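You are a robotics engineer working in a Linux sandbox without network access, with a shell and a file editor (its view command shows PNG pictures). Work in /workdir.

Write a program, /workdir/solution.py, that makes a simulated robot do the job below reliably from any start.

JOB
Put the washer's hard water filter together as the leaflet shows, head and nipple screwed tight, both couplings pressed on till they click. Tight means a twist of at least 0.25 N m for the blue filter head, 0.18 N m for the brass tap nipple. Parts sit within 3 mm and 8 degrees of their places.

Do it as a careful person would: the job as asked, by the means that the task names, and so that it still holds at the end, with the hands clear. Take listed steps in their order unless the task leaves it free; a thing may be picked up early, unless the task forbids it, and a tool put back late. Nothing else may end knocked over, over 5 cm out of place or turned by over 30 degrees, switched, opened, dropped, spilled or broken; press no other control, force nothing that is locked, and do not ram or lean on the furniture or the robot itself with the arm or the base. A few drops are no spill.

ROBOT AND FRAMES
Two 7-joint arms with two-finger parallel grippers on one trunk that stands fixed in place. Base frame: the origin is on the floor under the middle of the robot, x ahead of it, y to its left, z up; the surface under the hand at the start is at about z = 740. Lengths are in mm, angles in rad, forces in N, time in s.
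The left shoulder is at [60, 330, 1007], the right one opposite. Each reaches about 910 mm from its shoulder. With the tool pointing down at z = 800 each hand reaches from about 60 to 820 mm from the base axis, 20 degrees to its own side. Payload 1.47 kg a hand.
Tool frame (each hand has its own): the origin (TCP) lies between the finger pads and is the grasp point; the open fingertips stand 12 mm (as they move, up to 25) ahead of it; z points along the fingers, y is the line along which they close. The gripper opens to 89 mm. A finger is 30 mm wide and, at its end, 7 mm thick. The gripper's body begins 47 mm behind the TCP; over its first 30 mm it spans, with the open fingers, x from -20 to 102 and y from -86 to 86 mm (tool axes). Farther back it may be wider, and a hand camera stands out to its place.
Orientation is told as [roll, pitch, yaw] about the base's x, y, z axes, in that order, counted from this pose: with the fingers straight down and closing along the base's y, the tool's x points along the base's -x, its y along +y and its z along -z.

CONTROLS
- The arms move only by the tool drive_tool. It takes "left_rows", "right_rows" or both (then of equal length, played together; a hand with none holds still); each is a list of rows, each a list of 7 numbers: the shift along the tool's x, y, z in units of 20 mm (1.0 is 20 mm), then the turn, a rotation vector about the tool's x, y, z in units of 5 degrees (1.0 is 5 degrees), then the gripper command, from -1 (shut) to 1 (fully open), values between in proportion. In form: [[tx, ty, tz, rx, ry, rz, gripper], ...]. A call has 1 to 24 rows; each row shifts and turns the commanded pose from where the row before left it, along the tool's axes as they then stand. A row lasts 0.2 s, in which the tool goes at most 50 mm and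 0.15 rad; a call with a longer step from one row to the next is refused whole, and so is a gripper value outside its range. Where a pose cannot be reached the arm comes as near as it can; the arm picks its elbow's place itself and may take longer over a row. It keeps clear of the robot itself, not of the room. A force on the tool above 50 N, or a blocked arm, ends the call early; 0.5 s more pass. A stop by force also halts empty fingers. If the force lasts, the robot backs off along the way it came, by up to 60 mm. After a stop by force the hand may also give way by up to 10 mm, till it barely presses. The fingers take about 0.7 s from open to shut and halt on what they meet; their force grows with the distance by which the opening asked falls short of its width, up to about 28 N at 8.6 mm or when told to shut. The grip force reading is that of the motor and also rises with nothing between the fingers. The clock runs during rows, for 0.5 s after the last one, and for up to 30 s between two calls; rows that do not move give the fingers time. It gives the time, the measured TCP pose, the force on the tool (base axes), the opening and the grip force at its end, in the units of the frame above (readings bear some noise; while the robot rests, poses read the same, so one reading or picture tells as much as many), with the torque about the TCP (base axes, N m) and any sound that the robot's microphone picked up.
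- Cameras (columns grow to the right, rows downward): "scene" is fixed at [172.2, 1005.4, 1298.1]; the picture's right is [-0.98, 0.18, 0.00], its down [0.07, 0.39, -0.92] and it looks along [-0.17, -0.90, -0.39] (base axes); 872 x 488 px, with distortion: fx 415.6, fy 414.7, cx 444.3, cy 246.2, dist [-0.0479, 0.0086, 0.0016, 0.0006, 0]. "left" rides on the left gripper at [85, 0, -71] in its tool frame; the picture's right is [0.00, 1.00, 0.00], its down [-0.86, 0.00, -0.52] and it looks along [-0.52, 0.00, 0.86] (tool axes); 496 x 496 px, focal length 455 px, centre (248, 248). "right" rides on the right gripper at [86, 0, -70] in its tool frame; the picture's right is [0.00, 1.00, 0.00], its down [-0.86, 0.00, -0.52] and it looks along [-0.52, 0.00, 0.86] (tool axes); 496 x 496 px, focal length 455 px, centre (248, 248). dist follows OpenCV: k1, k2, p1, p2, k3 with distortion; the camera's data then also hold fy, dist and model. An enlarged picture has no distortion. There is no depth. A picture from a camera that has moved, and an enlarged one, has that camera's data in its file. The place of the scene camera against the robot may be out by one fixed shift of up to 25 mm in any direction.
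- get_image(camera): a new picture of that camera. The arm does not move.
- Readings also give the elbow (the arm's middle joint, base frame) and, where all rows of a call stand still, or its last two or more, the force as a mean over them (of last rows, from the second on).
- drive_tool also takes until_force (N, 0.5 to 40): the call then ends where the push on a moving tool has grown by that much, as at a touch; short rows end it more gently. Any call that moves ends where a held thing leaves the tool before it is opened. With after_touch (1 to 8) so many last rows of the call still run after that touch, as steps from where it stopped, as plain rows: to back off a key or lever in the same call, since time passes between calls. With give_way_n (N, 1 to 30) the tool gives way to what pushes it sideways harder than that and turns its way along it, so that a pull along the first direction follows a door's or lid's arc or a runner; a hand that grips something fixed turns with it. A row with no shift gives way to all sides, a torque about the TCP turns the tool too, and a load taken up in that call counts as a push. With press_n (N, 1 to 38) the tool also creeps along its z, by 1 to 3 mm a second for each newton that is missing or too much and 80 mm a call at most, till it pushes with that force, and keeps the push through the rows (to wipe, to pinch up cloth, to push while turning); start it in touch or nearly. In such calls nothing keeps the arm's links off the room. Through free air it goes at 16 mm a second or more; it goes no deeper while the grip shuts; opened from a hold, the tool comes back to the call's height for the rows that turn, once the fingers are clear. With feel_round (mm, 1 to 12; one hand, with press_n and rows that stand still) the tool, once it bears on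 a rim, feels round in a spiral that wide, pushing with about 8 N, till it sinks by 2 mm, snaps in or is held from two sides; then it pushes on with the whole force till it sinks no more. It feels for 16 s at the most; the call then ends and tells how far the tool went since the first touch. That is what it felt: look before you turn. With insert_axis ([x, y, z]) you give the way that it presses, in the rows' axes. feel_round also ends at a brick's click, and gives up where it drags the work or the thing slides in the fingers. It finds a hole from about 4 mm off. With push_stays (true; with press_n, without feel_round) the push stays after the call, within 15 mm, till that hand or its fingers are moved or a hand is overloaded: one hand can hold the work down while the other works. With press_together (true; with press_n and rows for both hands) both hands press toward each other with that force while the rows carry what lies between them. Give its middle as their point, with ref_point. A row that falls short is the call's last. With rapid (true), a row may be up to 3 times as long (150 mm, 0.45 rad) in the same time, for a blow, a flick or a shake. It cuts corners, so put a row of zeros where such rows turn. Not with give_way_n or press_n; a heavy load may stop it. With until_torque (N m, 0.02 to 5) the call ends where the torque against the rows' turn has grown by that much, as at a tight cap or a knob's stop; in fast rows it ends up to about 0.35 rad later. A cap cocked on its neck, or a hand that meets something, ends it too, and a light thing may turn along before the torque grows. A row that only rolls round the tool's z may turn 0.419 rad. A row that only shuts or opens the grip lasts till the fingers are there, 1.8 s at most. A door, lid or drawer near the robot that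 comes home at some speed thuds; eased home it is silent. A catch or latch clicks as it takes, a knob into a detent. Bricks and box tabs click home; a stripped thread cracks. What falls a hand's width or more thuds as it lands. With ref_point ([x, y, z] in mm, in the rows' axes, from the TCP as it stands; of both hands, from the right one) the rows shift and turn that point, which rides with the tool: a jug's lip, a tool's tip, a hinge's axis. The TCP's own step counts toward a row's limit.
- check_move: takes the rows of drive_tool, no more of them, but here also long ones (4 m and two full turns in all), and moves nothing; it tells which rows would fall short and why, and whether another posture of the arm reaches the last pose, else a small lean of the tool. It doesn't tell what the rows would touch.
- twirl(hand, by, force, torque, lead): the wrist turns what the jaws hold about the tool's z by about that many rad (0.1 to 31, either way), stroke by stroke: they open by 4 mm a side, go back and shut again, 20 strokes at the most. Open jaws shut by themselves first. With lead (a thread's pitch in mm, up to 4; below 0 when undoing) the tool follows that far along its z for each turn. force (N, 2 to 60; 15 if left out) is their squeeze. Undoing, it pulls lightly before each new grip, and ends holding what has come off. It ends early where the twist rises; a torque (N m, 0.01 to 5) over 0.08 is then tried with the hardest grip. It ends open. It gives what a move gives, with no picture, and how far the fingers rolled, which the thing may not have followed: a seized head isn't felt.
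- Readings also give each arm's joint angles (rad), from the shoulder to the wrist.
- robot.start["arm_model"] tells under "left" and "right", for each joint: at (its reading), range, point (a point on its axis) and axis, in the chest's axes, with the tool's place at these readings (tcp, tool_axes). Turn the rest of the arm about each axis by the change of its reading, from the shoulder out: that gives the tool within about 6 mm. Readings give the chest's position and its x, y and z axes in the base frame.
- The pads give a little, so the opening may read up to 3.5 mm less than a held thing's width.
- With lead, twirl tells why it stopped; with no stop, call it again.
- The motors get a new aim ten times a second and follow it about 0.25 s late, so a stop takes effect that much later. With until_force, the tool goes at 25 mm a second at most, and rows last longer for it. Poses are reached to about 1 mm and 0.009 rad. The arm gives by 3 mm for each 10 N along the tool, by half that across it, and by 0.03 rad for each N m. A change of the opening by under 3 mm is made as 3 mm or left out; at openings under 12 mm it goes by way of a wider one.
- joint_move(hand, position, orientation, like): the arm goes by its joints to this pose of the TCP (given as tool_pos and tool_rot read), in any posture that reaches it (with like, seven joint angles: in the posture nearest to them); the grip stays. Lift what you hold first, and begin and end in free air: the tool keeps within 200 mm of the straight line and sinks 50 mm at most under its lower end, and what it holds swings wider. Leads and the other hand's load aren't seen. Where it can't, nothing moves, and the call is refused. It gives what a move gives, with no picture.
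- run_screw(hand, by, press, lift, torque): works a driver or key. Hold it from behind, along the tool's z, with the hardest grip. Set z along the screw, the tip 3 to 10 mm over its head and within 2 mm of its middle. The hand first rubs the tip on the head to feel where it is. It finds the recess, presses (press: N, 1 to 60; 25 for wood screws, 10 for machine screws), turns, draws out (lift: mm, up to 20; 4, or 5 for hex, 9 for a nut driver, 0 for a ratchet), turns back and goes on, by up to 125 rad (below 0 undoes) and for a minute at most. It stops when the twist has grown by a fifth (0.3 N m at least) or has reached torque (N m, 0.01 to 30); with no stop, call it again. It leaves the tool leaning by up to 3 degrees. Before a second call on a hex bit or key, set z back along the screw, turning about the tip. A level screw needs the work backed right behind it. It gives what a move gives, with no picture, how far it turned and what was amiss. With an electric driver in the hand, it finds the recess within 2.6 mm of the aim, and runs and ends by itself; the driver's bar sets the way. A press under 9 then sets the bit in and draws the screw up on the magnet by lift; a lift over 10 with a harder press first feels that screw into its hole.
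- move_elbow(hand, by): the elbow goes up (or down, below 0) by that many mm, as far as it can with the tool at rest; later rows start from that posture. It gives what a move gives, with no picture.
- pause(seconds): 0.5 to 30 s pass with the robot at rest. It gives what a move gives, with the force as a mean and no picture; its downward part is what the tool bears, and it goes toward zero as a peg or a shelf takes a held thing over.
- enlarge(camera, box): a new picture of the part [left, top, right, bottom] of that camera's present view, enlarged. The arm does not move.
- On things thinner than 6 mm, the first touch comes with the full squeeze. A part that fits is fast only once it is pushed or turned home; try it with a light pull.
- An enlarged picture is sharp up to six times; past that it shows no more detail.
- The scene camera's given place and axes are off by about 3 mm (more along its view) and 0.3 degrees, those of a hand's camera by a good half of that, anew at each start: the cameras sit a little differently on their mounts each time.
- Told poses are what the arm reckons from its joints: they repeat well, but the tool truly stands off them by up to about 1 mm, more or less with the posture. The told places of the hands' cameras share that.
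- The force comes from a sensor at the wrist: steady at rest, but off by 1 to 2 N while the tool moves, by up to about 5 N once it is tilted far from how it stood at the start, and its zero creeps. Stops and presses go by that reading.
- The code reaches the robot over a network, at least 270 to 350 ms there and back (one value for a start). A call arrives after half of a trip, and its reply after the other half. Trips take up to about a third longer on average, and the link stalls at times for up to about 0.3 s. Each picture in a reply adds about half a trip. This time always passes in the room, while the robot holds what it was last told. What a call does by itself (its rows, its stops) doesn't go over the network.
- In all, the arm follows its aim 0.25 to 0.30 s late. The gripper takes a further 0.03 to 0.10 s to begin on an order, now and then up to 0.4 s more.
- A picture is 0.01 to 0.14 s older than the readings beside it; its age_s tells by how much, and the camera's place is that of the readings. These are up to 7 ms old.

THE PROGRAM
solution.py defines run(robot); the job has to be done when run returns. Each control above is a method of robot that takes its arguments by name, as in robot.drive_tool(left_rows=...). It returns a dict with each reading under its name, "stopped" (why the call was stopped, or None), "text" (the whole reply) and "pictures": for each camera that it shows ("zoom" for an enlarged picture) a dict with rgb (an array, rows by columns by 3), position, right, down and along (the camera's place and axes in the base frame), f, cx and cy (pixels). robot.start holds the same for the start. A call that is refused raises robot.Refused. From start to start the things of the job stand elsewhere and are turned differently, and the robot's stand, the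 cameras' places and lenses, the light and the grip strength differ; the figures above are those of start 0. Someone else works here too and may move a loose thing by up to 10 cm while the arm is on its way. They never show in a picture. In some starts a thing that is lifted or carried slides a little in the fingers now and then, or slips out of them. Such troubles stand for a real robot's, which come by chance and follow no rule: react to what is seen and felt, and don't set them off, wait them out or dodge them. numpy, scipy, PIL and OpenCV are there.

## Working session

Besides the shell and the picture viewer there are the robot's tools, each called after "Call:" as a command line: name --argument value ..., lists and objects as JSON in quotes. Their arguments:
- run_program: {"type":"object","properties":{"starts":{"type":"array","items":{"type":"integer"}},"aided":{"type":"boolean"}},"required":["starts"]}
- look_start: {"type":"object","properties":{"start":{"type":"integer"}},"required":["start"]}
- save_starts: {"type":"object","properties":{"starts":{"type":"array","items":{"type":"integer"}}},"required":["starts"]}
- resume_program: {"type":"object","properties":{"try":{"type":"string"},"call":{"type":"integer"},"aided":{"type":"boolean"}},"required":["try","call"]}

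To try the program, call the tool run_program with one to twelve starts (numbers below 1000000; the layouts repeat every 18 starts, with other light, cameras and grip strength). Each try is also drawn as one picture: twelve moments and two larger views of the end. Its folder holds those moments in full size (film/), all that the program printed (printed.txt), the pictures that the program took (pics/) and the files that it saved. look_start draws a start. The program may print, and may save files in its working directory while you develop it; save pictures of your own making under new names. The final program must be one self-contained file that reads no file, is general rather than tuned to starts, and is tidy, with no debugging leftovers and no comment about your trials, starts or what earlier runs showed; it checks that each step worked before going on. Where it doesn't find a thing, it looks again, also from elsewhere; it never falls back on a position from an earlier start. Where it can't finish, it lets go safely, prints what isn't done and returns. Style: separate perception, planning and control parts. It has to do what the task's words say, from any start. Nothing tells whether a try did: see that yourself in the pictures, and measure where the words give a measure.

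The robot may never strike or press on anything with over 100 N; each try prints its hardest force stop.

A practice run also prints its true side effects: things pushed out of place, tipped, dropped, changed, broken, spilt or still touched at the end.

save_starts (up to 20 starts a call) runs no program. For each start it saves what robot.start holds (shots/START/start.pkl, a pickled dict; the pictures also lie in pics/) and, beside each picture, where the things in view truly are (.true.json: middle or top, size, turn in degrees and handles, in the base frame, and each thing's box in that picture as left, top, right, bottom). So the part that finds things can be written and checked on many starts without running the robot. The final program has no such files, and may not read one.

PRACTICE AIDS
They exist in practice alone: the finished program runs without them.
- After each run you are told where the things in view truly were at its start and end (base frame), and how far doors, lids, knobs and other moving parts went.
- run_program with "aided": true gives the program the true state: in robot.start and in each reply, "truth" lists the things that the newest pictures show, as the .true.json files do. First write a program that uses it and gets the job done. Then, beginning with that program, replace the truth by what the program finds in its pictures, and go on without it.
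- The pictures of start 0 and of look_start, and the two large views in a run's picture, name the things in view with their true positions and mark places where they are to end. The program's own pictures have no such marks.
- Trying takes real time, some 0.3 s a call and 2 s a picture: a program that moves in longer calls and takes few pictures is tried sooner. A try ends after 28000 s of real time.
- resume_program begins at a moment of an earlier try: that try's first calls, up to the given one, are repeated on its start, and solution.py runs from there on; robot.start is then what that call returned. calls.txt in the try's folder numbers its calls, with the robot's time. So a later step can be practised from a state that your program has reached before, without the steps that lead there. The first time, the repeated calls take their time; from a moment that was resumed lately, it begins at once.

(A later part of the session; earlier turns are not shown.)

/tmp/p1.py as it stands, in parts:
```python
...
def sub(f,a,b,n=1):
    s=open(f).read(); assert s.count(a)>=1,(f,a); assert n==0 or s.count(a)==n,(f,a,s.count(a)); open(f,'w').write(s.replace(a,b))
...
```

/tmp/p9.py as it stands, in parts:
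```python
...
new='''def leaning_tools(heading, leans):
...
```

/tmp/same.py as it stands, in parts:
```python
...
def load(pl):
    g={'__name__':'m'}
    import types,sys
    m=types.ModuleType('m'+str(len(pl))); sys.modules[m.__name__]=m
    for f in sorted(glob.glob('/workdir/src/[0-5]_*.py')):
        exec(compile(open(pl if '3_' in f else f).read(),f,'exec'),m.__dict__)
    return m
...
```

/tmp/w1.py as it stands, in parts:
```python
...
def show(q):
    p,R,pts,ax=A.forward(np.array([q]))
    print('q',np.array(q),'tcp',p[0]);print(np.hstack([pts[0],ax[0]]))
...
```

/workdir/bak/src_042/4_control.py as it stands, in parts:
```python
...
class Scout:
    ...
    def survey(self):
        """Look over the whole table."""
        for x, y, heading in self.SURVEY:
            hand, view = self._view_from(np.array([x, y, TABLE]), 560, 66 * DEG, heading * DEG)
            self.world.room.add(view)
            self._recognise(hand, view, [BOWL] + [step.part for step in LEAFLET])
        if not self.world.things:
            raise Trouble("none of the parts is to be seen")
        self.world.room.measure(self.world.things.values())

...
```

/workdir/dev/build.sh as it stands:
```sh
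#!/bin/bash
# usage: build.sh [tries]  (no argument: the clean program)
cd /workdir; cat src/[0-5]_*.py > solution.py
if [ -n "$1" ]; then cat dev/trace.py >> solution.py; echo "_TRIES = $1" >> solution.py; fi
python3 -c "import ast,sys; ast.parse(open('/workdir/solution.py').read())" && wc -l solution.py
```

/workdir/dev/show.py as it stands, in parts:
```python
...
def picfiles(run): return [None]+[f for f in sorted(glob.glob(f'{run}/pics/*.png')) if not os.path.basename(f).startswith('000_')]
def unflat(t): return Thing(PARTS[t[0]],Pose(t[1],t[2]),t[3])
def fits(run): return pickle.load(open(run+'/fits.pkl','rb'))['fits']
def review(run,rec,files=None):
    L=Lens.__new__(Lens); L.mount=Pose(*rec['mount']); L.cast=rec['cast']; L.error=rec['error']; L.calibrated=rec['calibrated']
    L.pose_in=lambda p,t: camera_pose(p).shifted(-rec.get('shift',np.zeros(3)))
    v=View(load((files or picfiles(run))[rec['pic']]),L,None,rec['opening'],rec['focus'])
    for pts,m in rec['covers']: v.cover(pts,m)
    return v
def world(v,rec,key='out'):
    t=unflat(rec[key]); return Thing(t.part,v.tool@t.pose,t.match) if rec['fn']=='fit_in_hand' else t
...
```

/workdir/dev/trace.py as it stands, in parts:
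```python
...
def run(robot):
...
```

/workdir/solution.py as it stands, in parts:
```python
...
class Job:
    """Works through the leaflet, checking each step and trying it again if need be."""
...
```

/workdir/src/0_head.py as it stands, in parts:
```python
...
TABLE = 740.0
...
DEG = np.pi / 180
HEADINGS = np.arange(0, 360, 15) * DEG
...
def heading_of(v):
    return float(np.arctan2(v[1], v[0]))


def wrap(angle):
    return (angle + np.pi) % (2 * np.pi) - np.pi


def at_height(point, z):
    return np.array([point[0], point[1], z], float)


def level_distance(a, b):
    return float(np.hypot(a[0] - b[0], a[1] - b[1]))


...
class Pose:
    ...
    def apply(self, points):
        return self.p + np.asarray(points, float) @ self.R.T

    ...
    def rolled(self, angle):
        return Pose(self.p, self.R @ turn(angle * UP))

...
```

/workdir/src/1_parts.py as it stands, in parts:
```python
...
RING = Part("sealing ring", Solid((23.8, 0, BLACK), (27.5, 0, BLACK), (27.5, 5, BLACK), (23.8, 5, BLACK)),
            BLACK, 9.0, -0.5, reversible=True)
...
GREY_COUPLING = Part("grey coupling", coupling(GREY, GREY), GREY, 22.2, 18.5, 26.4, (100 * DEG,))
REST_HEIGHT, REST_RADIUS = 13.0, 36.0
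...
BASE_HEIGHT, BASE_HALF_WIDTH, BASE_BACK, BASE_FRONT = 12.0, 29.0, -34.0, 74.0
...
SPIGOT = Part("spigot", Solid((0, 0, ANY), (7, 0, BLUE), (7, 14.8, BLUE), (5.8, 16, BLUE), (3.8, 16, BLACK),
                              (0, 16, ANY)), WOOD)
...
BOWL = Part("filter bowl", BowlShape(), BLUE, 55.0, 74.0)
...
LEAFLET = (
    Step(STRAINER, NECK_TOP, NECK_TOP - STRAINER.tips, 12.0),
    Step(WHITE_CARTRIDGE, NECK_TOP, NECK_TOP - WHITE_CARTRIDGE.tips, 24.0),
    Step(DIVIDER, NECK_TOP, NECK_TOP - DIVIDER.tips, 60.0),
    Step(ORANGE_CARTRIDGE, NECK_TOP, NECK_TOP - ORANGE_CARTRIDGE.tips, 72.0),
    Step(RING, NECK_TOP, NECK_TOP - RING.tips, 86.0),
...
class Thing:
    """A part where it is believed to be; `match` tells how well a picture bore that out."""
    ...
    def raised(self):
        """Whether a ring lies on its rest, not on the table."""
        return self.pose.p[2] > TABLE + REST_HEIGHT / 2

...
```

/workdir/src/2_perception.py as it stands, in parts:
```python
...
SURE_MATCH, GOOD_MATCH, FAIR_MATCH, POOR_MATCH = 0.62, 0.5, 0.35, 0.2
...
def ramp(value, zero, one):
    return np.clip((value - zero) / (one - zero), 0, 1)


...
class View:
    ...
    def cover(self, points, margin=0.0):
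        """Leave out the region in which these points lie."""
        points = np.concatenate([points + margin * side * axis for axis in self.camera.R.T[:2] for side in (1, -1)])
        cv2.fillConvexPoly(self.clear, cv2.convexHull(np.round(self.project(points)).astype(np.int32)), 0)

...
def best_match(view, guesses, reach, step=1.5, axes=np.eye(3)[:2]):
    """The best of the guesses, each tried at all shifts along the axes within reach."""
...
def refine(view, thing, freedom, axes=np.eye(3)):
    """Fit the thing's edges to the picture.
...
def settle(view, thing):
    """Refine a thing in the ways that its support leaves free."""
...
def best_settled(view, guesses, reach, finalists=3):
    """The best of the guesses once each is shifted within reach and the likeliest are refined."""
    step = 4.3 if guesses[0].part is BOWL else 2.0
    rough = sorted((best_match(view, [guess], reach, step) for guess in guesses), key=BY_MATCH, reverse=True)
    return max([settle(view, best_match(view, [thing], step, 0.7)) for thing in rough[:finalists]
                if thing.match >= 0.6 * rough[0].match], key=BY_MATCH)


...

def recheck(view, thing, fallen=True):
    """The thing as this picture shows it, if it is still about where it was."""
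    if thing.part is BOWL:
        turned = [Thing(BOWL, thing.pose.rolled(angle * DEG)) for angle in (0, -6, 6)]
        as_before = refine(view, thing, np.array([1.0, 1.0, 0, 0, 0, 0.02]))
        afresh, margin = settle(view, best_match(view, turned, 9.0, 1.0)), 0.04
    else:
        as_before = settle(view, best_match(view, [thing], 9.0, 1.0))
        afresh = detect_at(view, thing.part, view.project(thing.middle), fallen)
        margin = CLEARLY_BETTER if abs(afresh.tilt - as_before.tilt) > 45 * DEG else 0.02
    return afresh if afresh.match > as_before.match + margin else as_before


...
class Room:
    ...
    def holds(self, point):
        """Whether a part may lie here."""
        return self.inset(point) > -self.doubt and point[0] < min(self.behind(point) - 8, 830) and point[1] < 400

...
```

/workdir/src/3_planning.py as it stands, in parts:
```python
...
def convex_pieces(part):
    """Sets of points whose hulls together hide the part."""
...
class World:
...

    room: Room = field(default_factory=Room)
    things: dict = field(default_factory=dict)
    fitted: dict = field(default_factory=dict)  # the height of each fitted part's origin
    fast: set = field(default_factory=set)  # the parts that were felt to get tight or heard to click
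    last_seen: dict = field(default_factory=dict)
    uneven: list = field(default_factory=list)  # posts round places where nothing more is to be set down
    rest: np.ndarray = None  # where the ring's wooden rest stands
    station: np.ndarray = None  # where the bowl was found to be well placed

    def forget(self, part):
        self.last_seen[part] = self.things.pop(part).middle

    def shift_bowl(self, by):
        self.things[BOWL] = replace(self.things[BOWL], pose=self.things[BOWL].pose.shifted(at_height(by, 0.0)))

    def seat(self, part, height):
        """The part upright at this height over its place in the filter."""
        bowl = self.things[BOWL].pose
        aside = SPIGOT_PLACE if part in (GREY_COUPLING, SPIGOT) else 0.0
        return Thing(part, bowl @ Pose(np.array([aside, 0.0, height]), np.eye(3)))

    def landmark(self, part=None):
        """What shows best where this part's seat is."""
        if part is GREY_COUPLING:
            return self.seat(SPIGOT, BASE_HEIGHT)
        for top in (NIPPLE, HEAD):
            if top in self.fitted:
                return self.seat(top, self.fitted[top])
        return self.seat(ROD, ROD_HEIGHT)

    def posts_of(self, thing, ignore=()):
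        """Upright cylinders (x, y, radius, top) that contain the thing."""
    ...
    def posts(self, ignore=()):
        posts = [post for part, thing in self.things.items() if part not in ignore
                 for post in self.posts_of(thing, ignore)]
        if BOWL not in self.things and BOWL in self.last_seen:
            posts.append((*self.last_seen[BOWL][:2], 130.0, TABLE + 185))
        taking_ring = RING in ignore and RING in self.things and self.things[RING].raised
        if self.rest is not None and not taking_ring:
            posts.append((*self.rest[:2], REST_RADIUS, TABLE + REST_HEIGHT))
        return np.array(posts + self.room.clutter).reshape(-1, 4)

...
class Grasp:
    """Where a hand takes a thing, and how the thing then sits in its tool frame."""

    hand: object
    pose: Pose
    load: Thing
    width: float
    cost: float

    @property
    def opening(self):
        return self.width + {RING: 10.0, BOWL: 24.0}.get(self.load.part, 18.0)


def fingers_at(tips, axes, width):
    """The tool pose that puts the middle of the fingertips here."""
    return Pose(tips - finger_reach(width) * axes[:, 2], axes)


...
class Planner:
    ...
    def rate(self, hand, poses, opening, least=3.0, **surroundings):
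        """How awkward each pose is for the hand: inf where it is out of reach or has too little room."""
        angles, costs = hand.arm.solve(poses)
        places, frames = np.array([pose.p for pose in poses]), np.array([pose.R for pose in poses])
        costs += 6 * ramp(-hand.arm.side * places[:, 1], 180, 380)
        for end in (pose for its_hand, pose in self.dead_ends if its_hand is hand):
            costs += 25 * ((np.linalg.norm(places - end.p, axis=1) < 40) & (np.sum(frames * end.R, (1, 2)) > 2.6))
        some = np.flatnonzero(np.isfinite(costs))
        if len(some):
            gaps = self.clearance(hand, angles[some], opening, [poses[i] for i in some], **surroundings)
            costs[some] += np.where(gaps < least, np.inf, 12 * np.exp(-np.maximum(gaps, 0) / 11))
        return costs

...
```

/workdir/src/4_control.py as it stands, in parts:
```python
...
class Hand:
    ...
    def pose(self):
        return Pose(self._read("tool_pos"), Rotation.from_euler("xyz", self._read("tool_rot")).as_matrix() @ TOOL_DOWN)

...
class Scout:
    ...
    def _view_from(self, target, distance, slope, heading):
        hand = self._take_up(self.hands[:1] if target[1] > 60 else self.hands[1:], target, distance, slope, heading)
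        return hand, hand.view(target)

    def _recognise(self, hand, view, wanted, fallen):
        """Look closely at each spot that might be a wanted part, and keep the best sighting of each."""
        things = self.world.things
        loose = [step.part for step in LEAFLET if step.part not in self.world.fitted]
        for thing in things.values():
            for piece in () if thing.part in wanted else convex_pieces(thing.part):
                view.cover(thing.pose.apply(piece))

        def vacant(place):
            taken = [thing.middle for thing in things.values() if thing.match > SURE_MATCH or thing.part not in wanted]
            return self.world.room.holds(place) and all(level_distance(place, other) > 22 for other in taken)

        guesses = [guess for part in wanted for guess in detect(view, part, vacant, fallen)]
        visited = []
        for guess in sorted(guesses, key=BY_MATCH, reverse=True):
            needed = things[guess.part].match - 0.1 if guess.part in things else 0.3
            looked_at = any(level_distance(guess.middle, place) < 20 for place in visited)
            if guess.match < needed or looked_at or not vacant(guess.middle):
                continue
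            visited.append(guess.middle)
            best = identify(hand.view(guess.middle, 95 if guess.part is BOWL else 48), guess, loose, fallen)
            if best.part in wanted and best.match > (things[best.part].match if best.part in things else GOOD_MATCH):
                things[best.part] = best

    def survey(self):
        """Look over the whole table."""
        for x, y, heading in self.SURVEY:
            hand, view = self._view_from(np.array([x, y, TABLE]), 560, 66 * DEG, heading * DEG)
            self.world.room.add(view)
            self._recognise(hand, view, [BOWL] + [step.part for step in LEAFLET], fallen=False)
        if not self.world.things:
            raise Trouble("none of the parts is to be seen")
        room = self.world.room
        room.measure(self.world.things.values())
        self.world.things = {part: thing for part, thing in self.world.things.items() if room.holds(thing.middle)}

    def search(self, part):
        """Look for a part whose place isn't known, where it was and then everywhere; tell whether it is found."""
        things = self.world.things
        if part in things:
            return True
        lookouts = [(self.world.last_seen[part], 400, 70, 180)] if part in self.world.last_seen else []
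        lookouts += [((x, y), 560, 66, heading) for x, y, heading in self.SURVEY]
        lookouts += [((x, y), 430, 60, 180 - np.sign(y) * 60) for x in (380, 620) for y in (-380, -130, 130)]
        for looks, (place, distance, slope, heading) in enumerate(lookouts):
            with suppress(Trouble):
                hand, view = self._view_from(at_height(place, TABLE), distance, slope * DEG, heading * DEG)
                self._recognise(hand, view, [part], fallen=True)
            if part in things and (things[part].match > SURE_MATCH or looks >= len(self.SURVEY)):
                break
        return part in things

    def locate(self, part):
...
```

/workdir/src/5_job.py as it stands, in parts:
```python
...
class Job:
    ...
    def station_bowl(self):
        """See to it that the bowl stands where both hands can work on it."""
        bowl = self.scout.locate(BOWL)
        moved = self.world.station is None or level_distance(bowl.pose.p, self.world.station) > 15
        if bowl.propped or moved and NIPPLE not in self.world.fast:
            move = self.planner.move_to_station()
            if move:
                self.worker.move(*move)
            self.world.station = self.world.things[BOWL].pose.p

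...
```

```bash
cd /workdir; cp -r src bak/src_054; cat /tmp/p1.py; cat > /tmp/p55.py <<'E'
exec(open('/tmp/p1.py').read())
sub(C,'''    def _recognise(self, hand, view, wanted, fallen):
        """Look closely at each spot that might be a wanted part, and keep the best sighting of each."""
        things = self.world.things
        loose = [step.part for step in LEAFLET if step.part not in self.world.fitted]
        for thing in things.values():
            for piece in () if thing.part in wanted else convex_pieces(thing.part):
                view.cover(thing.pose.apply(piece))

        def vacant(place):
            taken = [thing.middle for thing in things.values() if thing.match > SURE_MATCH or thing.part not in wanted]
            return self.world.room.holds(place) and all(level_distance(place, other) > 22 for other in taken)
''','''    def _recognise(self, hand, view, wanted, known=(), fallen=False):
        """Look closely at each spot, known things apart, that might be a wanted part; keep each one's best sighting."""
        things = self.world.things
        loose = [step.part for step in LEAFLET if step.part not in self.world.fitted]
        for thing in known:
            for piece in convex_pieces(thing.part):
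                view.cover(thing.pose.apply(piece))

        def vacant(place):
            taken = [*known, *(thing for thing in things.values() if thing.part in wanted and thing.match > SURE_MATCH)]
            return self.world.room.holds(place) and all(level_distance(place, other.middle) > 22 for other in taken)
''')
sub(C,"[BOWL] + [step.part for step in LEAFLET], fallen=False)","[BOWL] + [step.part for step in LEAFLET])")
sub(C,'''        """Look for a part whose place isn't known, where it was and then everywhere; tell whether it is found."""
        things = self.world.things
''','''        """Look for a part whose place isn't known, and tell whether it is found.

        It is sought where it was, then everywhere, at last also in the places of things that it may have knocked away.
        """
        things = self.world.things
''')
sub(C,'''            with suppress(Trouble):
                hand, view = self._view_from(at_height(place, TABLE), distance, slope * DEG, heading * DEG)
                self._recognise(hand, view, [part], fallen=True)
            if part in things and (things[part].match > SURE_MATCH or looks >= len(self.SURVEY)):
                break
        return part in things
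''','''            known = [things[other] for other in things.keys() - {part} if other is BOWL or looks <= len(self.SURVEY)]
            with suppress(Trouble):
                hand, view = self._view_from(at_height(place, TABLE), distance, slope * DEG, heading * DEG)
                self._recognise(hand, view, [part], known, fallen=True)
            if part in things and (things[part].match > SURE_MATCH or looks >= len(self.SURVEY)):
                self.world.make_way_for(things[part])
                return True
        return False
''')
sub(L,'''    def shift_bowl(self, by):''','''    def make_way_for(self, thing):
        """Forget the small parts that were believed to be where this thing has turned up."""
        for part in self.things.keys() - {thing.part, BOWL}:
            if any(level_distance(self.things[part].middle, post) < post[2] for post in self.posts_of(thing)):
                self.forget(part)

    def shift_bowl(self, by):''')
sub(L,'''        taking_ring = RING in ignore and RING in self.things and self.things[RING].raised
        if self.rest is not None and not taking_ring:
            posts.append((*self.rest[:2], REST_RADIUS, TABLE + REST_HEIGHT))
''','''        if self.rest is not None:
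            posts.append((*self.rest[:2], REST_RADIUS, TABLE + REST_HEIGHT))
        if RING in ignore and RING in self.things and self.things[RING].raised:
            posts = [post for post in posts if post[3] > TABLE + REST_HEIGHT + 0.5]
''')
sub(P,'"""Whether a ring lies on its rest, not on the table."""','"""Whether a ring lies on its rest or on the bowl\'s base, not on the table."""')
sub(L,"    station: np.ndarray = None  # where the bowl was found to be well placed","    station: np.ndarray = None  # where the spigot was when the bowl was found to be well placed")
sub(J,'''        moved = self.world.station is None or level_distance(bowl.pose.p, self.world.station) > 15
''','''        moved = self.world.station is None or level_distance(self.world.spigot.middle, self.world.station) > 15
''')
sub(J,"self.world.station = self.world.things[BOWL].pose.p","self.world.station = self.world.spigot.middle")
sub(L,'''    def landmark(self, part=None):
        """What shows best where this part's seat is."""
        if part is GREY_COUPLING:
            return self.seat(SPIGOT, BASE_HEIGHT)
''','''    @property
    def spigot(self):
        return self.seat(SPIGOT, BASE_HEIGHT)

    def landmark(self, part=None):
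        """What shows best where this part's seat is."""
        if part is GREY_COUPLING:
            return self.spigot
''')
E
python3 /tmp/p55.py; grep -n "station\b" src/*.py | head -20; ls runs/05[0-4]*/fits.pkl | wc -l
```

```text
import re
def sub(f,a,b,n=1):
    s=open(f).read(); assert s.count(a)>=1,(f,a); assert n==0 or s.count(a)==n,(f,a,s.count(a)); open(f,'w').write(s.replace(a,b))
H,P,V,L,C,J=[f'/workdir/src/{x}.py' for x in '0_head 1_parts 2_perception 3_planning 4_control 5_job'.split()]
src/3_planning.py:137:    station: np.ndarray = None  # where the spigot was when the bowl was found to be well placed
src/3_planning.py:529:    # The bowl's station
src/3_planning.py:551:    def move_to_station(self, elsewhere=False):
src/3_planning.py:559:            costs[1:] += [20 * ramp(level_distance(station.p, bowl.pose.p), 170, 100) for station in stations]
src/3_planning.py:562:        costs = costs[1:] + 0.004 * np.array([level_distance(station.p, bowl.pose.p) for station in stations])
src/5_job.py:45:        moved = self.world.station is None or level_distance(self.world.spigot.middle, self.world.station) > 15
src/5_job.py:47:            move = self.planner.move_to_station()
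src/5_job.py:50:            self.world.station = self.world.spigot.middle
src/5_job.py:56:            self.worker.move(*self.planner.move_to_station(elsewhere=True))
37
```

```bash
cd /workdir; cat > /tmp/p56.py <<'E'
exec(open('/tmp/p1.py').read())
sub(L,'''        """Forget the small parts that were believed to be where this thing has turned up."""
        for part in self.things.keys() - {thing.part, BOWL}:
''','''        """Forget the small parts that were believed to be where this thing has turned up, unless it rests on one."""
        for part in () if thing.propped else self.things.keys() - {thing.part, BOWL}:
''')
E
python3 /tmp/p56.py; nproc; cat > /tmp/rg_bowl.py <<'E'
import sys,time
exec(open('/workdir/dev/show.py').read().split("if __name__")[0])
from multiprocessing import Pool
def one(run):
    out=[]
    try: R=fits(run)
    except Exception: return out
    F=picfiles(run)
    for r in R:
        if r['fn']=='recheck' and r['thing'][0]=='filter bowl' and r['truth']:
            try: v=review(run,r,F)
            except Exception as e: continue
            th=unflat(r['thing']); old=recheck(v,th)
            t=time.time()
            far=[Thing(BOWL,th.pose.rolled(h)) for h in HEADINGS[2:-1]]
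            alt=best_settled(v,far,9.0); t=time.time()-t
            fl=Thing(BOWL,th.pose.rolled(np.pi)); flm=recheck(v,fl).match
            e=lambda x: round(wrap(heading_of(x.pose.R[:,0])-r['truth']['yaw']*DEG)/DEG)
            out.append((run[-12:],r['pic'],round(old.match,2),e(old),round(alt.match,2),e(alt),round(flm,2),round(t,2)))
    return out
runs=sorted(glob.glob('/workdir/runs/05[0-4]*'))
with Pool(8) as p: A=sum(p.map(one,runs),[])
pickle.dump(A,open('/tmp/rg_bowl.pkl','wb'))
print(len(A),'time',np.mean([a[-1] for a in A]))
ok=[a for a in A if abs(a[3])<10]
print('old match pct',np.percentile([a[2] for a in ok],[0,1,5,50]),'flipped',np.percentile([a[6] for a in ok],[50,95,99,100]))
for a in sorted(A,key=lambda a:a[2]-a[4])[:25]: print(a)
E
OMP_NUM_THREADS=1 timeout 560 python3 /tmp/rg_bowl.py
```

```text
2
518 time 1.1569305019305018
old match pct [0.   0.   0.19 0.69] flipped [0.31 0.65 0.68 0.69]
('054_start288', 24, 0.42, -173, 0.78, 0, 0.78, 1.34)
('054_start288', 23, 0.39, 180, 0.75, 0, 0.75, 1.94)
('054_start288', 61, 0.24, -175, 0.59, -2, 0.61, 0.75)
('054_start288', 30, 0.43, -173, 0.66, 4, 0.72, 0.73)
('050_start266', 56, 0.0, 1, 0.23, -76, 0.0, 0.55)
('050_start266', 134, 0.12, 1, 0.34, -135, 0.15, 1.47)
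('050_start266', 178, 0.15, 1, 0.36, 28, 0.18, 1.49)
('050_start266', 166, 0.14, 0, 0.35, 43, 0.18, 1.32)
('050_start266', 160, 0.14, 0, 0.34, 43, 0.18, 1.23)
('054_start288', 25, 0.42, -173, 0.62, -6, 0.66, 1.08)
('050_start266', 136, 0.21, -8, 0.41, -106, 0.12, 1.49)
('050_start266', 172, 0.13, 0, 0.31, 45, 0.18, 0.94)
('050_start266', 154, 0.15, 1, 0.32, 30, 0.19, 1.43)
('054_start291', 18, 0.02, 4, 0.19, 125, 0.13, 0.37)
('051_start278', 18, 0.13, -7, 0.3, -179, 0.29, 1.67)
('051_start273', 20, 0.15, -10, 0.31, 159, 0.3, 1.3)
('050_start266', 128, 0.2, 6, 0.36, -150, 0.24, 1.75)
('050_start266', 130, 0.22, -10, 0.37, 30, 0.16, 1.71)
('050_start266', 174, 0.24, 6, 0.38, 30, 0.13, 1.77)
('050_start266', 132, 0.22, 3, 0.36, -79, 0.18, 1.41)
('050_start266', 176, 0.19, 0, 0.32, 29, 0.18, 1.18)
('050_start266', 140, 0.17, 6, 0.3, 45, 0.2, 1.7)
('050_start266', 142, 0.17, 6, 0.3, 105, 0.21, 1.41)
('050_start266', 148, 0.18, 5, 0.3, 43, 0.19, 0.95)
('050_start266', 164, 0.18, -7, 0.3, 59, 0.19, 1.32)
```

```bash
cd /workdir; cat > /tmp/x.py <<'E'
import pickle,numpy as np
A=pickle.load(open('/tmp/rg_bowl.pkl','rb'))
ok=[a for a in A if abs(a[3])<10 and a[2]>=0.28]
print(len(ok))
for a in sorted(ok,key=lambda a:a[2]-max(a[4] if abs(a[5])>10 else 0,a[6]))[:14]: print(a)
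print([a for a in A if abs(a[3])>=10 and a[2]>=0.28])
print(np.percentile([a[2] for a in ok],[0,2,5,10,25]))
E
python3 /tmp/x.py
```

```text
471
('050_start266', 180, 0.28, 7, 0.36, 31, 0.18, 1.24)
('050_start265', 106, 0.42, 1, 0.49, -180, 0.49, 1.86)
('050_start266', 126, 0.33, 4, 0.4, 30, 0.2, 1.44)
('050_start266', 65, 0.33, 6, 0.38, 135, 0.38, 1.33)
('052_start273', 69, 0.45, 0, 0.48, 179, 0.49, 1.3)
('050_start266', 61, 0.35, -6, 0.38, -28, 0.3, 1.3)
('050_start266', 124, 0.38, 8, 0.41, -118, 0.15, 1.47)
('051_start283', 102, 0.44, 0, 0.46, -180, 0.47, 0.81)
('050_start266', 122, 0.34, 7, 0.36, 29, 0.2, 1.48)
('050_start266', 162, 0.28, 8, 0.3, 106, 0.18, 1.41)
('051_start272', 101, 0.45, 0, 0.47, -167, 0.45, 1.53)
('051_start279', 97, 0.46, 0, 0.47, -179, 0.48, 0.78)
('050_start266', 150, 0.28, 8, 0.29, 119, 0.16, 0.84)
('051_start274', 96, 0.46, 0, 0.45, -166, 0.32, 1.77)
[('054_start288', 23, 0.39, 180, 0.75, 0, 0.75, 1.94), ('054_start288', 24, 0.42, -173, 0.78, 0, 0.78, 1.34), ('054_start288', 25, 0.42, -173, 0.62, -6, 0.66, 1.08), ('054_start288', 30, 0.43, -173, 0.66, 4, 0.72, 0.73)]
[0.28  0.444 0.52  0.54  0.64 ]
```

```bash
cd /workdir; python3 dev/show.py 054_start288 20 22 23 050_start265 106 -s 400 -c 4
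```

```text
(no output)
```

View /tmp/a.png

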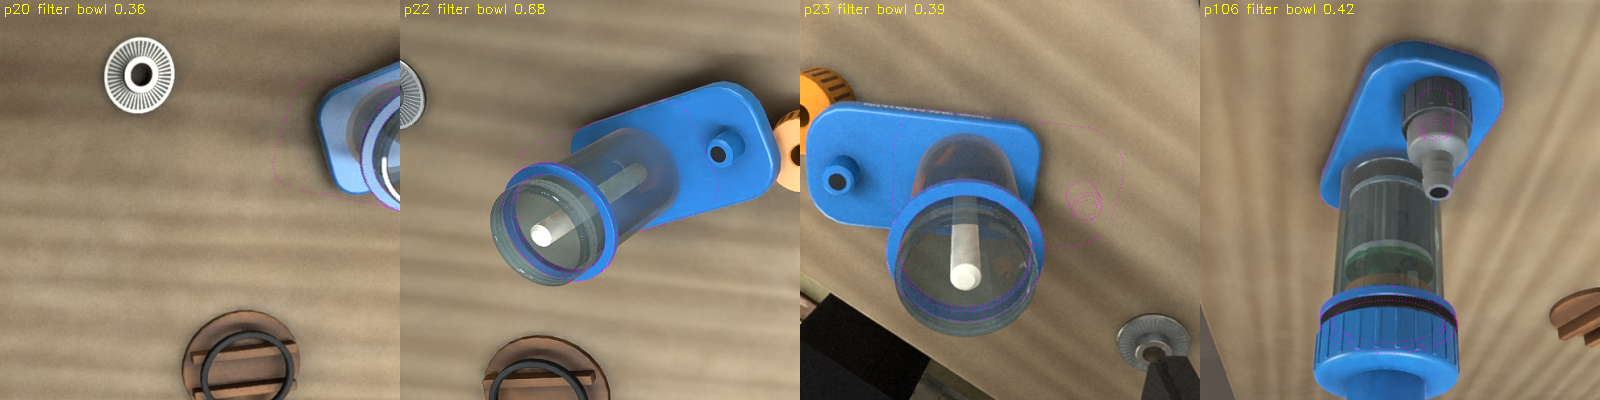

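```bash
cd /workdir; cat > /tmp/p57.py <<'E'
exec(open('/tmp/p1.py').read())
sub(V,'''def recheck(view, thing, fallen=True):
    """The thing as this picture shows it, if it is still about where it was."""
    if thing.part is BOWL:
        turned = [Thing(BOWL, thing.pose.rolled(angle * DEG)) for angle in (0, -6, 6)]
        as_before = refine(view, thing, np.array([1.0, 1.0, 0, 0, 0, 0.02]))
        afresh, margin = settle(view, best_match(view, turned, 9.0, 1.0)), 0.04
    else:
''','''def refit_bowl(view, pose):
    """The bowl near this pose, or end for end: where the tube hides much of the base, the two look alike."""
    def near(half_turn):
        turned = [Thing(BOWL, pose.rolled((half_turn + angle) * DEG)) for angle in (0, -6, 6)]
        return settle(view, best_match(view, turned, 9.0, 1.0))

    same_way, other_way = near(0), near(180)
    return other_way if other_way.match > max(same_way.match, SURE_MATCH) else same_way


def recheck(view, thing, fallen=True):
    """The thing as this picture shows it, if it is still about where it was."""
    if thing.part is BOWL:
        as_before = refine(view, thing, np.array([1.0, 1.0, 0, 0, 0, 0.02]))
        afresh, margin = refit_bowl(view, thing.pose), 0.04
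    else:
''')
sub(L,'''        costs += 6 * ramp(-hand.arm.side * places[:, 1], 180, 380)
''','''        costs += 6 * ramp(-hand.arm.side * places[:, 1], 180, 380) + 10 * ramp(angles[:, 0], 1.05, 1.3)
''')
E
python3 /tmp/p57.py; cat > /tmp/rg_bowl.py <<'E'
import sys,time
exec(open('/workdir/dev/show.py').read().split("if __name__")[0])
from multiprocessing import Pool
def one(run):
    out=[]
    try: R=fits(run)
    except Exception: return out
    F=picfiles(run)
    for r in R:
        if r['fn'] in ('recheck','identify') and r['out'][0]=='filter bowl' and r['truth']:
            try: v=review(run,r,F)
            except Exception as e: continue
            th=unflat(r['thing']); old=unflat(r['out']); new=recheck(v,th)
            e=lambda x: round(wrap(heading_of(x.pose.R[:,0])-r['truth']['yaw']*DEG)/DEG)
            out.append((run[-12:],r['pic'],round(old.match,2),e(old),round(new.match,2),e(new)))
    return out
runs=sorted(glob.glob('/workdir/runs/05[0-4]*'))+sorted(glob.glob('/workdir/runs/04[01]*'))
with Pool(2) as p: A=sum(p.map(one,runs),[])
print(len(A))
for a in A:
    if (abs(a[3])>15 or abs(a[5])>15) and a[4]>.28: print(a)
E
OMP_NUM_THREADS=1 timeout 560 python3 /tmp/rg_bowl.py; sed -n 1,60p dev/fake.py
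```

```text
1032
('050_start261', 12, 0.34, 135, 0.34, 135)
('050_start265', 8, 0.32, -110, 0.32, -110)
('050_start267', 8, 0.32, -130, 0.32, -130)
('050_start268', 8, 0.32, 64, 0.32, 64)
('050_start268', 14, 0.41, -180, 0.41, -180)
('050_start268', 15, 0.33, 33, 0.33, 33)
('050_start270', 7, 0.31, 137, 0.31, 137)
('051_start273', 8, 0.33, 123, 0.33, 123)
('051_start275', 9, 0.4, 72, 0.4, 72)
('051_start276', 7, 0.39, -180, 0.39, -180)
('051_start279', 11, 0.32, 128, 0.32, 128)
('051_start283', 8, 0.3, -110, 0.3, -110)
('054_start285', 8, 0.34, -127, 0.34, -127)
('054_start286', 8, 0.37, 54, 0.37, 54)
('054_start286', 10, 0.31, 136, 0.31, 136)
('054_start286', 16, 0.42, -178, 0.42, -178)
('054_start286', 17, 0.31, 32, 0.31, 32)
('054_start288', 7, 0.31, 154, 0.31, 154)
('054_start288', 20, 0.36, -34, 0.36, -34)
('054_start288', 22, 0.68, -179, 0.83, 0)
('054_start288', 23, 0.39, 180, 0.75, 0)
('054_start288', 24, 0.42, -173, 0.78, 0)
('054_start288', 25, 0.42, -173, 0.66, 0)
('054_start288', 30, 0.43, -173, 0.72, 0)
('054_start291', 8, 0.32, 124, 0.32, 124)
('054_start293', 8, 0.4, 70, 0.4, 70)
('054_start302', 27, 0.34, -89, 0.34, -89)
('054_start302', 35, 0.45, 18, 0.45, 18)
('054_start302', 39, 0.37, -158, 0.37, -158)
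('054_start302', 46, 0.32, -90, 0.32, -90)
('054_start302', 48, 0.3, -44, 0.3, -44)
('054_start302', 52, 0.32, 81, 0.32, 81)
('054_start302', 54, 0.45, 19, 0.45, 19)
('054_start302', 57, 0.34, -145, 0.34, -145)
('054_start302', 58, 0.3, -74, 0.3, -74)
('054_start302', 65, 0.33, -90, 0.33, -90)
('054_start302', 67, 0.3, -30, 0.3, -30)
('054_start302', 73, 0.45, 22, 0.45, 22)
('054_start302', 76, 0.3, -29, 0.3, -29)
('054_start302', 83, 0.3, -91, 0.3, -91)
('054_start302', 85, 0.3, -46, 0.3, -46)
('054_start302', 91, 0.46, 19, 0.46, 19)
('054_start302', 94, 0.3, 16, 0.3, 16)
('054_start302', 95, 0.32, -150, 0.32, -150)
('054_start302', 102, 0.32, -87, 0.32, -87)
('054_start302', 104, 0.29, -74, 0.29, -74)
('054_start302', 110, 0.45, 20, 0.45, 20)
('054_start302', 114, 0.34, -146, 0.34, -146)
('054_start304', 8, 0.33, 48, 0.33, 48)
('054_start304', 10, 0.32, 137, 0.32, 137)
('054_start304', 16, 0.41, -178, 0.41, -178)
('054_start304', 17, 0.34, 33, 0.34, 33)
('054_start308', 39, 0.34, 64, 0.34, 64)
('054_start308', 62, 0.35, 56, 0.35, 56)
('054_start308', 74, 0.34, 56, 0.34, 56)
('040_start225', 11, 0.34, 155, 0.34, 155)
('040_start229', 9, 0.33, -112, 0.33, -112)
('040_start231', 8, 0.33, -128, 0.33, -128)
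('040_start232', 8, 0.35, 53, 0.35, 53)
('040_start232', 10, 0.31, 137, 0.31, 137)
('040_start232', 16, 0.37, 65, 0.37, 65)
('040_start232', 17, 0.33, 33, 0.33, 33)
('040_start234', 7, 0.31, 141, 0.31, 141)
('040_start234', 9, 0.31, -23, 0.31, -23)
('041_start237', 8, 0.34, 123, 0.34, 123)
('041_start239', 9, 0.41, 69, 0.41, 69)
('041_start240', 7, 0.39, -179, 0.39, -179)
('041_start243', 11, 0.33, 157, 0.33, 157)
('041_start247', 8, 0.34, -109, 0.34, -109)
"""kinematic dry run of the job's planning, with true places in place of pictures"""
import pickle,sys,json,glob,time
for f in sorted(glob.glob('/workdir/src/[0-5]_*.py')): exec(compile(open(f).read(),f,'exec'))
np.set_printoptions(precision=0,suppress=True,linewidth=200)
TN={'steel strainer':STRAINER,'white pleated cartridge':WHITE_CARTRIDGE,'green divider':DIVIDER,'orange descaler cartridge':ORANGE_CARTRIDGE,'black sealing ring':RING,'blue filter head':HEAD,'red screen washer':WASHER,'brass tap nipple':NIPPLE,'yellow hose coupling':YELLOW_COUPLING,'grey hose coupling':GREY_COUPLING,'clear filter bowl':BOWL}
ROOMS=pickle.load(open('/workdir/dev/rooms.pkl','rb'))
def truth(l):
    T={}
    for f in glob.glob(f'/workdir/shots/{l}/pics/*.true.json'):
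        for t in json.load(open(f))['things']: T[t['name']]=t
    for d in glob.glob('/workdir/runs/016_*'):
        if int(d[-2:])%18==l:
            for t in json.load(open(d+'/truth.json')): T.update(t)
    return T
class Fake:
    class Refused(Exception): pass
    def __init__(s,l):
        s.start=pickle.load(open(f'/workdir/shots/{l}/start.pkl','rb')); s.r=dict(s.start); s.n=0
    def put(s,side,pose,q):
        s.r=dict(s.r); s.r[side+'_tool_pos']=pose.p; s.r[side+'_tool_rot']=Rotation.from_matrix(pose.R@TOOL_DOWN).as_euler('xyz'); s.r[side+'_joint angles']=q; s.r['stopped']=None; s.r['text']='click'; return s.r
    def joint_move(s,hand,position,orientation,like):
        s.n+=1; return s.put(hand,Pose(np.array(position),Rotation.from_euler('xyz',orientation).as_matrix()@TOOL_DOWN),like)
    def pause(s,**k): return s.r
    def twirl(s,**k): s.r=dict(s.r,text='rose to the torque'); return s.r
    def drive_tool(s,**k):
        side='left' if 'left_rows' in k else 'right'; h=s.hands[side=='right']; p=h.aim
        for r in k[side+'_rows']:
            assert np.linalg.norm(r[:3])*20<=50 and np.linalg.norm(r[3:6])*5*DEG<=.15
            p=p@Pose(np.array(r[:3])*20,turn(np.array(r[3:6])*5*DEG))
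        q,c=h.arm.solve([p])
        if not np.isfinite(c[0]): print('   unreachable row',side,p.p)
        w=(r[6]+1)*44.5; o=s.r[side+'_opening']; s.put(side,p,q[0])
        s.r[side+'_opening']=max(w,s.w.get(side,0)) if w<o else w
        if 'until_torque' in k: s.r['stopped']='torque'
        return s.r
def dry(l,seed,verbose=False,jitter=0):
    rng=np.random.default_rng(seed); rob=Fake(l); job=Job(rob); rob.hands=job.planner.hands; rob.w={}; W=job.world; notes=[]
    def survey():
        for x,y,h in Scout.SURVEY: job.scout._view_from(np.array([x,y,TABLE]),560,66*DEG,h*DEG)
        for n,t in truth(l).items():
            if n in TN:
                p=TN[n]; c=np.array(t['centre'])
                W.things[p]=resting(p,c-20*level(t['yaw']*DEG),t['yaw']*DEG,0) if p is BOWL else resting(p,c,rng.uniform(-np.pi,np.pi)*(t['tilt']>30),t['tilt']*DEG,753. if p is RING else TABLE)
        P=np.array([t.middle for t in W.things.values()]); r=W.room
        r.near,r.wall,r.back,r.clutter=ROOMS.get(l,(P[:,0].min()-45,P[:,1].min()-70,r.back*0+P[:,0].max()+55,[]))
        for p in list(W.things):
            if jitter and p is not RING and rng.random()<jitter:
                for _ in range(50):
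                    d=level(rng.uniform(0,7))*rng.uniform(30,100); t=W.things[p]
                    if W.room_at((t.middle+d)[None],[p])[0]>(70 if p is BOWL else 40) and min(level_distance(t.middle+d,h.arm.shoulder) for h in rob.hands)<700: W.things[p]=replace(t,pose=t.pose.shifted(d)); break
    job.scout.survey=survey
    Hand.view=lambda *a,**k:None
    job.scout.search=lambda p:True; globals()['paint_share']=lambda *a:0.; globals()['shows_paint']=globals()['shows_ribs']=lambda *a:True
    job.scout.confirm=lambda h,p:W.things[p]
    job.scout.sight_landmark=lambda h,p=None:(None,W.landmark(p))
    job.scout.sight_load=lambda h:None
    globals()['fit_height']=lambda v,t,lo,hi:replace(W.seat(t.part,W.fitted[t.part]),match=1.); globals()['fit_ring']=lambda v,t:replace(t,match=1.)
    Lens.calibrate=lambda s,x:setattr(s,'calibrated',True)
    co=getattr(Hand,'_co',Hand.close_on); Hand._co=co
    def close_on(s,w): rob.w[s.side]=w; return co(s,w)
```

```bash
cd /workdir; python3 dev/show.py 054_start302 -n 18 19 35 39 -s 400 -c 4; head -3 runs/054_start302/printed.txt; grep -n "bowl" runs/054_start302/log.txt | sed -n 1,12p | cut -c1-200
```

```text
DROP on white cartridge [ -4.2   9.1 -37.2]
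Trying again: the filter bowl has slipped.
Trying again: the filter bowl is nowhere to be seen.
6:   6    7.4   identify p4 filter bowl m0.69 at [343.4 -91.6 791. ] tilt 0.0 h-15 moved [-0.1  0.2 -0. ] err [-0.3 -0.7  0. ] true tilt 0 yaw -15.0
28:  28   66.2 TAKE left filter bowl cost 3.8
32:  32   78.7   recheck p21 filter bowl m0.77 at [342.8 -89.9 791. ] tilt 0.0 h-16 moved [-0.7  1.7  0. ] err [-0.9  1.   0. ] true tilt 0 yaw -15.0
40:  39   91.5 TROUBLE Trouble the filter bowl has slipped
48:  46  104.2   identify p23 filter bowl m0.38 at [ 333.8 -118.6  795.3] tilt 25.7 h17 moved [-0.9  0.1 -0. ] err [-8.2 14.   0. ] true tilt 91 yaw -1.0
53:  52  121.6   identify p25 filter bowl m0.49 at [ 339.4 -122.7  796.1] tilt 46.2 h11 moved [-0.4  0.3  0. ] err [-2.6 10.   0. ] true tilt 91 yaw -1.0
57:  57  136.8   identify p27 filter bowl m0.34 at [ 349.4 -112.2  791. ] tilt 0.0 h-90 moved [0.8 0.5 0. ] err [ 7.4 20.5  0. ] true tilt 91 yaw -1.0
60:  61  153.2   identify p29 filter bowl m0.27 at [ 337.9 -147.3  791. ] tilt 0.0 h104 moved [0.4 0.1 0. ] err [ -4.2 -14.7   0. ] true tilt 91 yaw -1.0
65:  69  183.4   identify p33 filter bowl m0.42 at [ 344.2 -124.3  802.4] tilt 37.3 h-1 moved [-0.2  0.1  0. ] err [2.2 8.4 0. ] true tilt 91 yaw -1.0
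68:  73  200.5   identify p35 filter bowl m0.45 at [ 332.1 -103.2  794.2] tilt 22.1 h13 moved [ 0.2  0.4 -0. ] err [-9.9 29.5  0. ] true tilt 91 yaw -1.0
72:  79  224.2   identify p38 filter bowl m0.30 at [353.  -77.7 791. ] tilt 0.0 h-16 moved [0.1 0.  0. ] err [11.  54.9  0. ] true tilt 91 yaw -1.0
73:  80  224.2   identify p39 filter bowl m0.37 at [ 670.5 -251.6  812.1] tilt 25.5 h-153 moved [-7.4 -1.9  6.3] err [ 328.5 -118.9    0. ] true tilt 91 yaw -1.0
```

View /tmp/a.png

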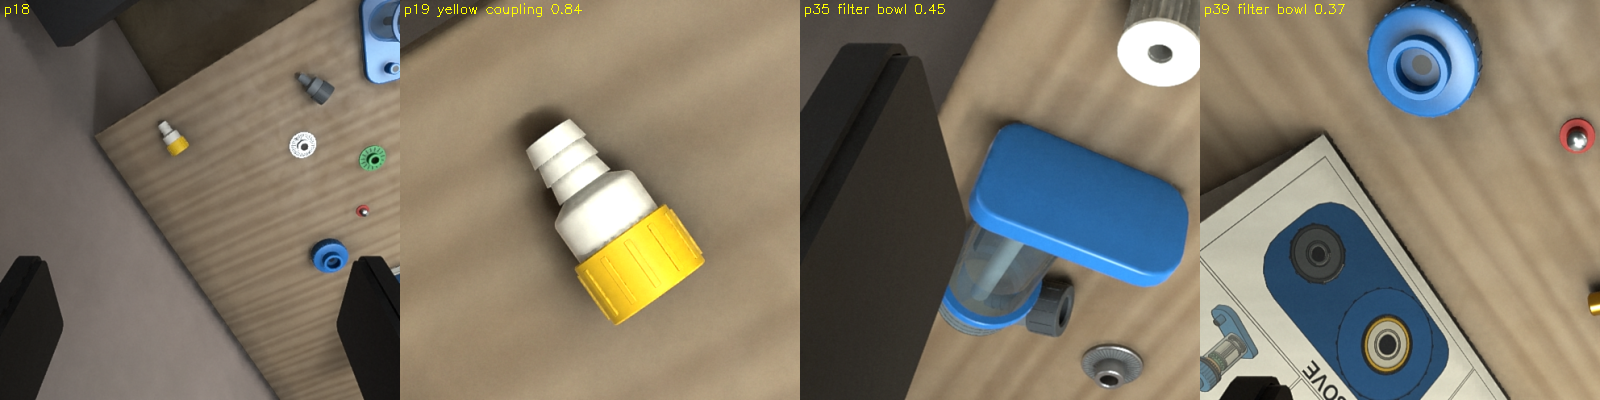

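```bash
cd /workdir; sed -n '/^def run(robot)/,$p' dev/trace.py; awk '{print $1,$2}' runs/054_start308/ckpt.txt | head -3; awk '{print $1,$2}' runs/054_start287/ckpt.txt | tr '\n' ' '; timeout 500 python3 dev/fake.py "range(18)" 3 2>&1 | tail -22 | cut -c1-200
```

```text
def run(robot):
    if _BLOB:
        job = _loads(_BLOB, robot); globals()["_RESUMED"] = 1; Scout.survey = lambda self: None; _S["n"] = _N0; job.__dict__.setdefault("fetches", Counter())
    else: job = _MAKE(robot) if "_MAKE" in globals() else Job(robot)
    job.TRIES = _TRIES; _S["job"] = None
    try:
        if _EXP: _EXP(job)
        else:
            _S["job"] = job
            job.run()
    except Exception:
        _log("CRASH", _tb.format_exc()); print(_tb.format_exc()[-900:])
    r = job.world.room
    _log("END", len(job.done), f"cpu {_tm.process_time():.0f}")
    _pk.dump(dict(fits=_S["fits"], room=(r.near, r.wall, r.back, r.clutter)), open("fits.pkl", "wb"))
25 fit
37 fit
68 fit
29 fit 42 fit 60 fit 106 seat 120 fit 128 seat 142 fit 149 seat 163 fit 170 seat 184 fit 191 seat 194 fit 210 fit 242 fit 259 fit 274 fit 0 OK  11s jm91 st[520.  60.]75 bowl:r0/5 stee:l0/0 whit:r0/4 gree:l6/6 oran:r0/1 seal:l0/0 head:r0/0 scre:r0/1 tap:r25/12 tap:r0/2 yell:r35/4 yell:r0/2 grey:r35/9 grey:r0/4 grey:l12/12 
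1 OK  8s jm81 st[420. -40.]75 bowl:l0/3 stee:r0/0 whit:l0/2 gree:r6/5 oran:r0/0 seal:l0/0 head:l0/1 scre:r0/0 tap:r50/10 tap:r0/2 yell:r55/4 yell:r0/2 grey:r50/8 grey:r12/11 
2 OK  13s jm84 st[440. 120.]75 bowl:r0/5 stee:r0/1 whit:r0/1 gree:r0/1 oran:l0/0 seal:l0/0 head:r0/0 scre:l0/0 tap:r60/5 tap:l0/0 yell:r35/4 yell:r0/2 grey:l35/11 grey:l50/16 grey:l12/13 
   Trying again: no clear way for the left hand. | The filter is put together. | 
3 OK  8s jm85 st[360.  20.]75 bowl:r0/8 stee:r0/2 whit:r0/0 gree:r0/1 oran:l0/1 seal:l0/0 head:l0/2 scre:r0/3 tap:r40/7 tap:r0/1 yell:r35/4 yell:r0/2 grey:r20/3 grey:r30/3 grey:r12/11 
4 OK  8s jm80 st[540.  60.]75 bowl:r0/7 stee:r0/0 whit:r0/2 gree:r0/0 oran:r0/3 seal:r0/0 head:r0/3 scre:r0/0 tap:r30/2 tap:r0/0 yell:l0/3 yell:l30/4 yell:l0/0 grey:l25/7 grey:l12/11 
5 OK  7s jm85 st[520.  20.]75 bowl:r0/7 stee:l0/0 whit:l0/2 gree:l0/1 oran:l0/0 seal:r10/8 head:r0/1 scre:r0/3 tap:r40/8 tap:r0/0 yell:r30/5 yell:r0/0 grey:r20/5 grey:r55/5 grey:r12/14 
6 OK  10s jm89 st[480.  40.]75 bowl:r0/5 stee:l0/1 whit:r0/0 gree:l0/1 oran:l0/0 seal:l0/3 head:r0/0 scre:l0/1 tap:r50/4 tap:r0/1 yell:r20/3 yell:r30/3 yell:r0/0 grey:r30/11 grey:r12/13 
7 OK  14s jm91 st[440. -60.]75 bowl:r0/5 stee:l0/1 whit:l0/0 gree:r0/1 oran:r0/0 seal:l0/4 head:r0/0 scre:l0/4 tap:r55/5 tap:r0/0 yell:r30/3 yell:r0/1 grey:r30/4 grey:r55/3 grey:r12/11 
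8 OK  7s jm87 st[ 500. -120.]75 bowl:l0/5 stee:r0/0 whit:r0/0 gree:r0/2 oran:r0/0 seal:l0/0 head:r0/0 scre:r0/2 tap:r50/4 tap:r0/0 yell:r20/5 yell:r55/4 yell:r0/0 grey:r30/13 grey:r12/11 
9 OK  7s jm86 st[380. 180.]75 bowl:r0/8 stee:r0/2 whit:l0/1 gree:r0/3 oran:l0/0 seal:l0/0 head:r0/0 scre:r0/1 tap:l25/4 tap:l0/1 yell:r35/5 yell:l0/0 grey:r55/8 grey:l12/13 
10 OK  8s jm95 st[ 440. -140.]75 bowl:l0/9 stee:r0/0 whit:l0/1 gree:l0/2 oran:l0/0 seal:r0/0 head:r0/0 scre:r0/0 tap:r30/9 tap:r0/0 yell:r30/3 yell:r0/0 grey:r30/5 grey:r55/4 grey:r12/11 
11 OK  8s jm81 st[420.  40.]75 bowl:r0/7 stee:r18/11 whit:r0/1 gree:l0/1 oran:l0/0 seal:l0/0 head:r0/2 scre:r12/7 tap:r35/3 tap:r0/3 yell:r50/8 yell:l0/0 grey:r55/6 grey:r12/11 
12 OK  8s jm88 st[440. 140.]75 bowl:r0/6 stee:l0/0 whit:r0/0 gree:l0/1 oran:r0/1 seal:l0/0 head:r0/3 scre:r6/5 tap:r20/4 tap:r55/3 tap:r0/2 yell:r30/4 yell:r0/2 grey:l55/15 grey:l12/12 
13 OK  8s jm89 st[400. 120.]75 bowl:r0/5 stee:l0/0 whit:r0/0 gree:r0/3 oran:r12/6 seal:l0/0 head:l0/1 scre:r0/1 tap:r20/4 tap:r55/3 tap:l0/0 yell:r0/5 yell:r55/3 yell:r0/1 grey:r30/10 grey:r12/15 
14 OK  9s jm85 st[440.  80.]75 bowl:l0/4 stee:r0/4 whit:l0/2 gree:l0/1 oran:l0/0 seal:l0/0 head:r0/0 scre:r0/1 tap:r55/4 tap:l0/0 yell:r50/5 yell:r0/2 grey:r20/4 grey:r30/3 grey:l12/13 
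15 OK  7s jm83 st[440.  80.]75 bowl:r0/4 stee:l0/1 whit:l0/1 gree:l0/2 oran:r0/0 seal:l0/0 head:l0/1 scre:r0/5 tap:r25/11 tap:r0/1 yell:r50/4 yell:r0/2 grey:r30/11 grey:r12/13 
16 OK  8s jm88 st[360. 180.]75 bowl:r0/7 stee:l0/3 whit:r0/1 gree:l0/2 oran:l0/0 seal:r0/0 head:l0/1 scre:r12/6 tap:r30/6 tap:r45/3 tap:l0/0 yell:r35/4 yell:r0/3 grey:l35/4 grey:l18/14 
17 OK  7s jm87 st[440. -40.]75 bowl:l0/3 stee:l0/2 whit:r0/0 gree:r0/0 oran:r0/1 seal:l0/0 head:r6/5 scre:r0/1 tap:r30/10 tap:r0/3 yell:l30/5 yell:r0/0 grey:l30/4 grey:r12/11 
```

```bash
cd /workdir; cat > dev/multi.py <<'E'
"""multi.py tries [exp.py|-] run:call:stop_part ...  one solution.py for several resumes"""
import sys,subprocess
subprocess.run(['/workdir/dev/build.sh',sys.argv[1]],stdout=subprocess.DEVNULL)
D={}
for a in sys.argv[3:]:
    run,call,stop=a.split(':'); call=int(call)
    blob=[l.split()[2] for l in open(f'/workdir/runs/{run}/ckpt.txt') if int(l.split()[0])==call][0]
    t=[float(l.split()[1]) for l in open(f'/workdir/runs/{run}/log.txt') if l.split() and l.split()[0]==str(call)][-1]
    D[t]=(blob,call,stop); print(run,call,t)
open('/workdir/solution.py','a').write(f'''
_BLOBS = {D!r}
_run0, _fit0 = run, Job.fit
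def _fit1(self, step):
    _fit0(self, step)
    if step.part is globals().get(_STOP): raise RuntimeError("stop here")
Job.fit = _fit1
def run(robot):
    global _BLOB, _N0, _STOP
    t = min(_BLOBS, key=lambda t: abs(t - robot.start["clock"])); print("resume at", t, robot.start["clock"])
    _BLOB, _N0, _STOP = _BLOBS[t]
    _run0(robot)
''' + (open(sys.argv[2]).read() if sys.argv[2]!='-' else ''))
E
python3 dev/multi.py 12 - 054_start308:37:STRAINER 054_start287:194:RING 054_start288:37:STRAINER
```

```text
054_start308 37 85.9
054_start287 194 368.6
054_start288 37 82.1
```

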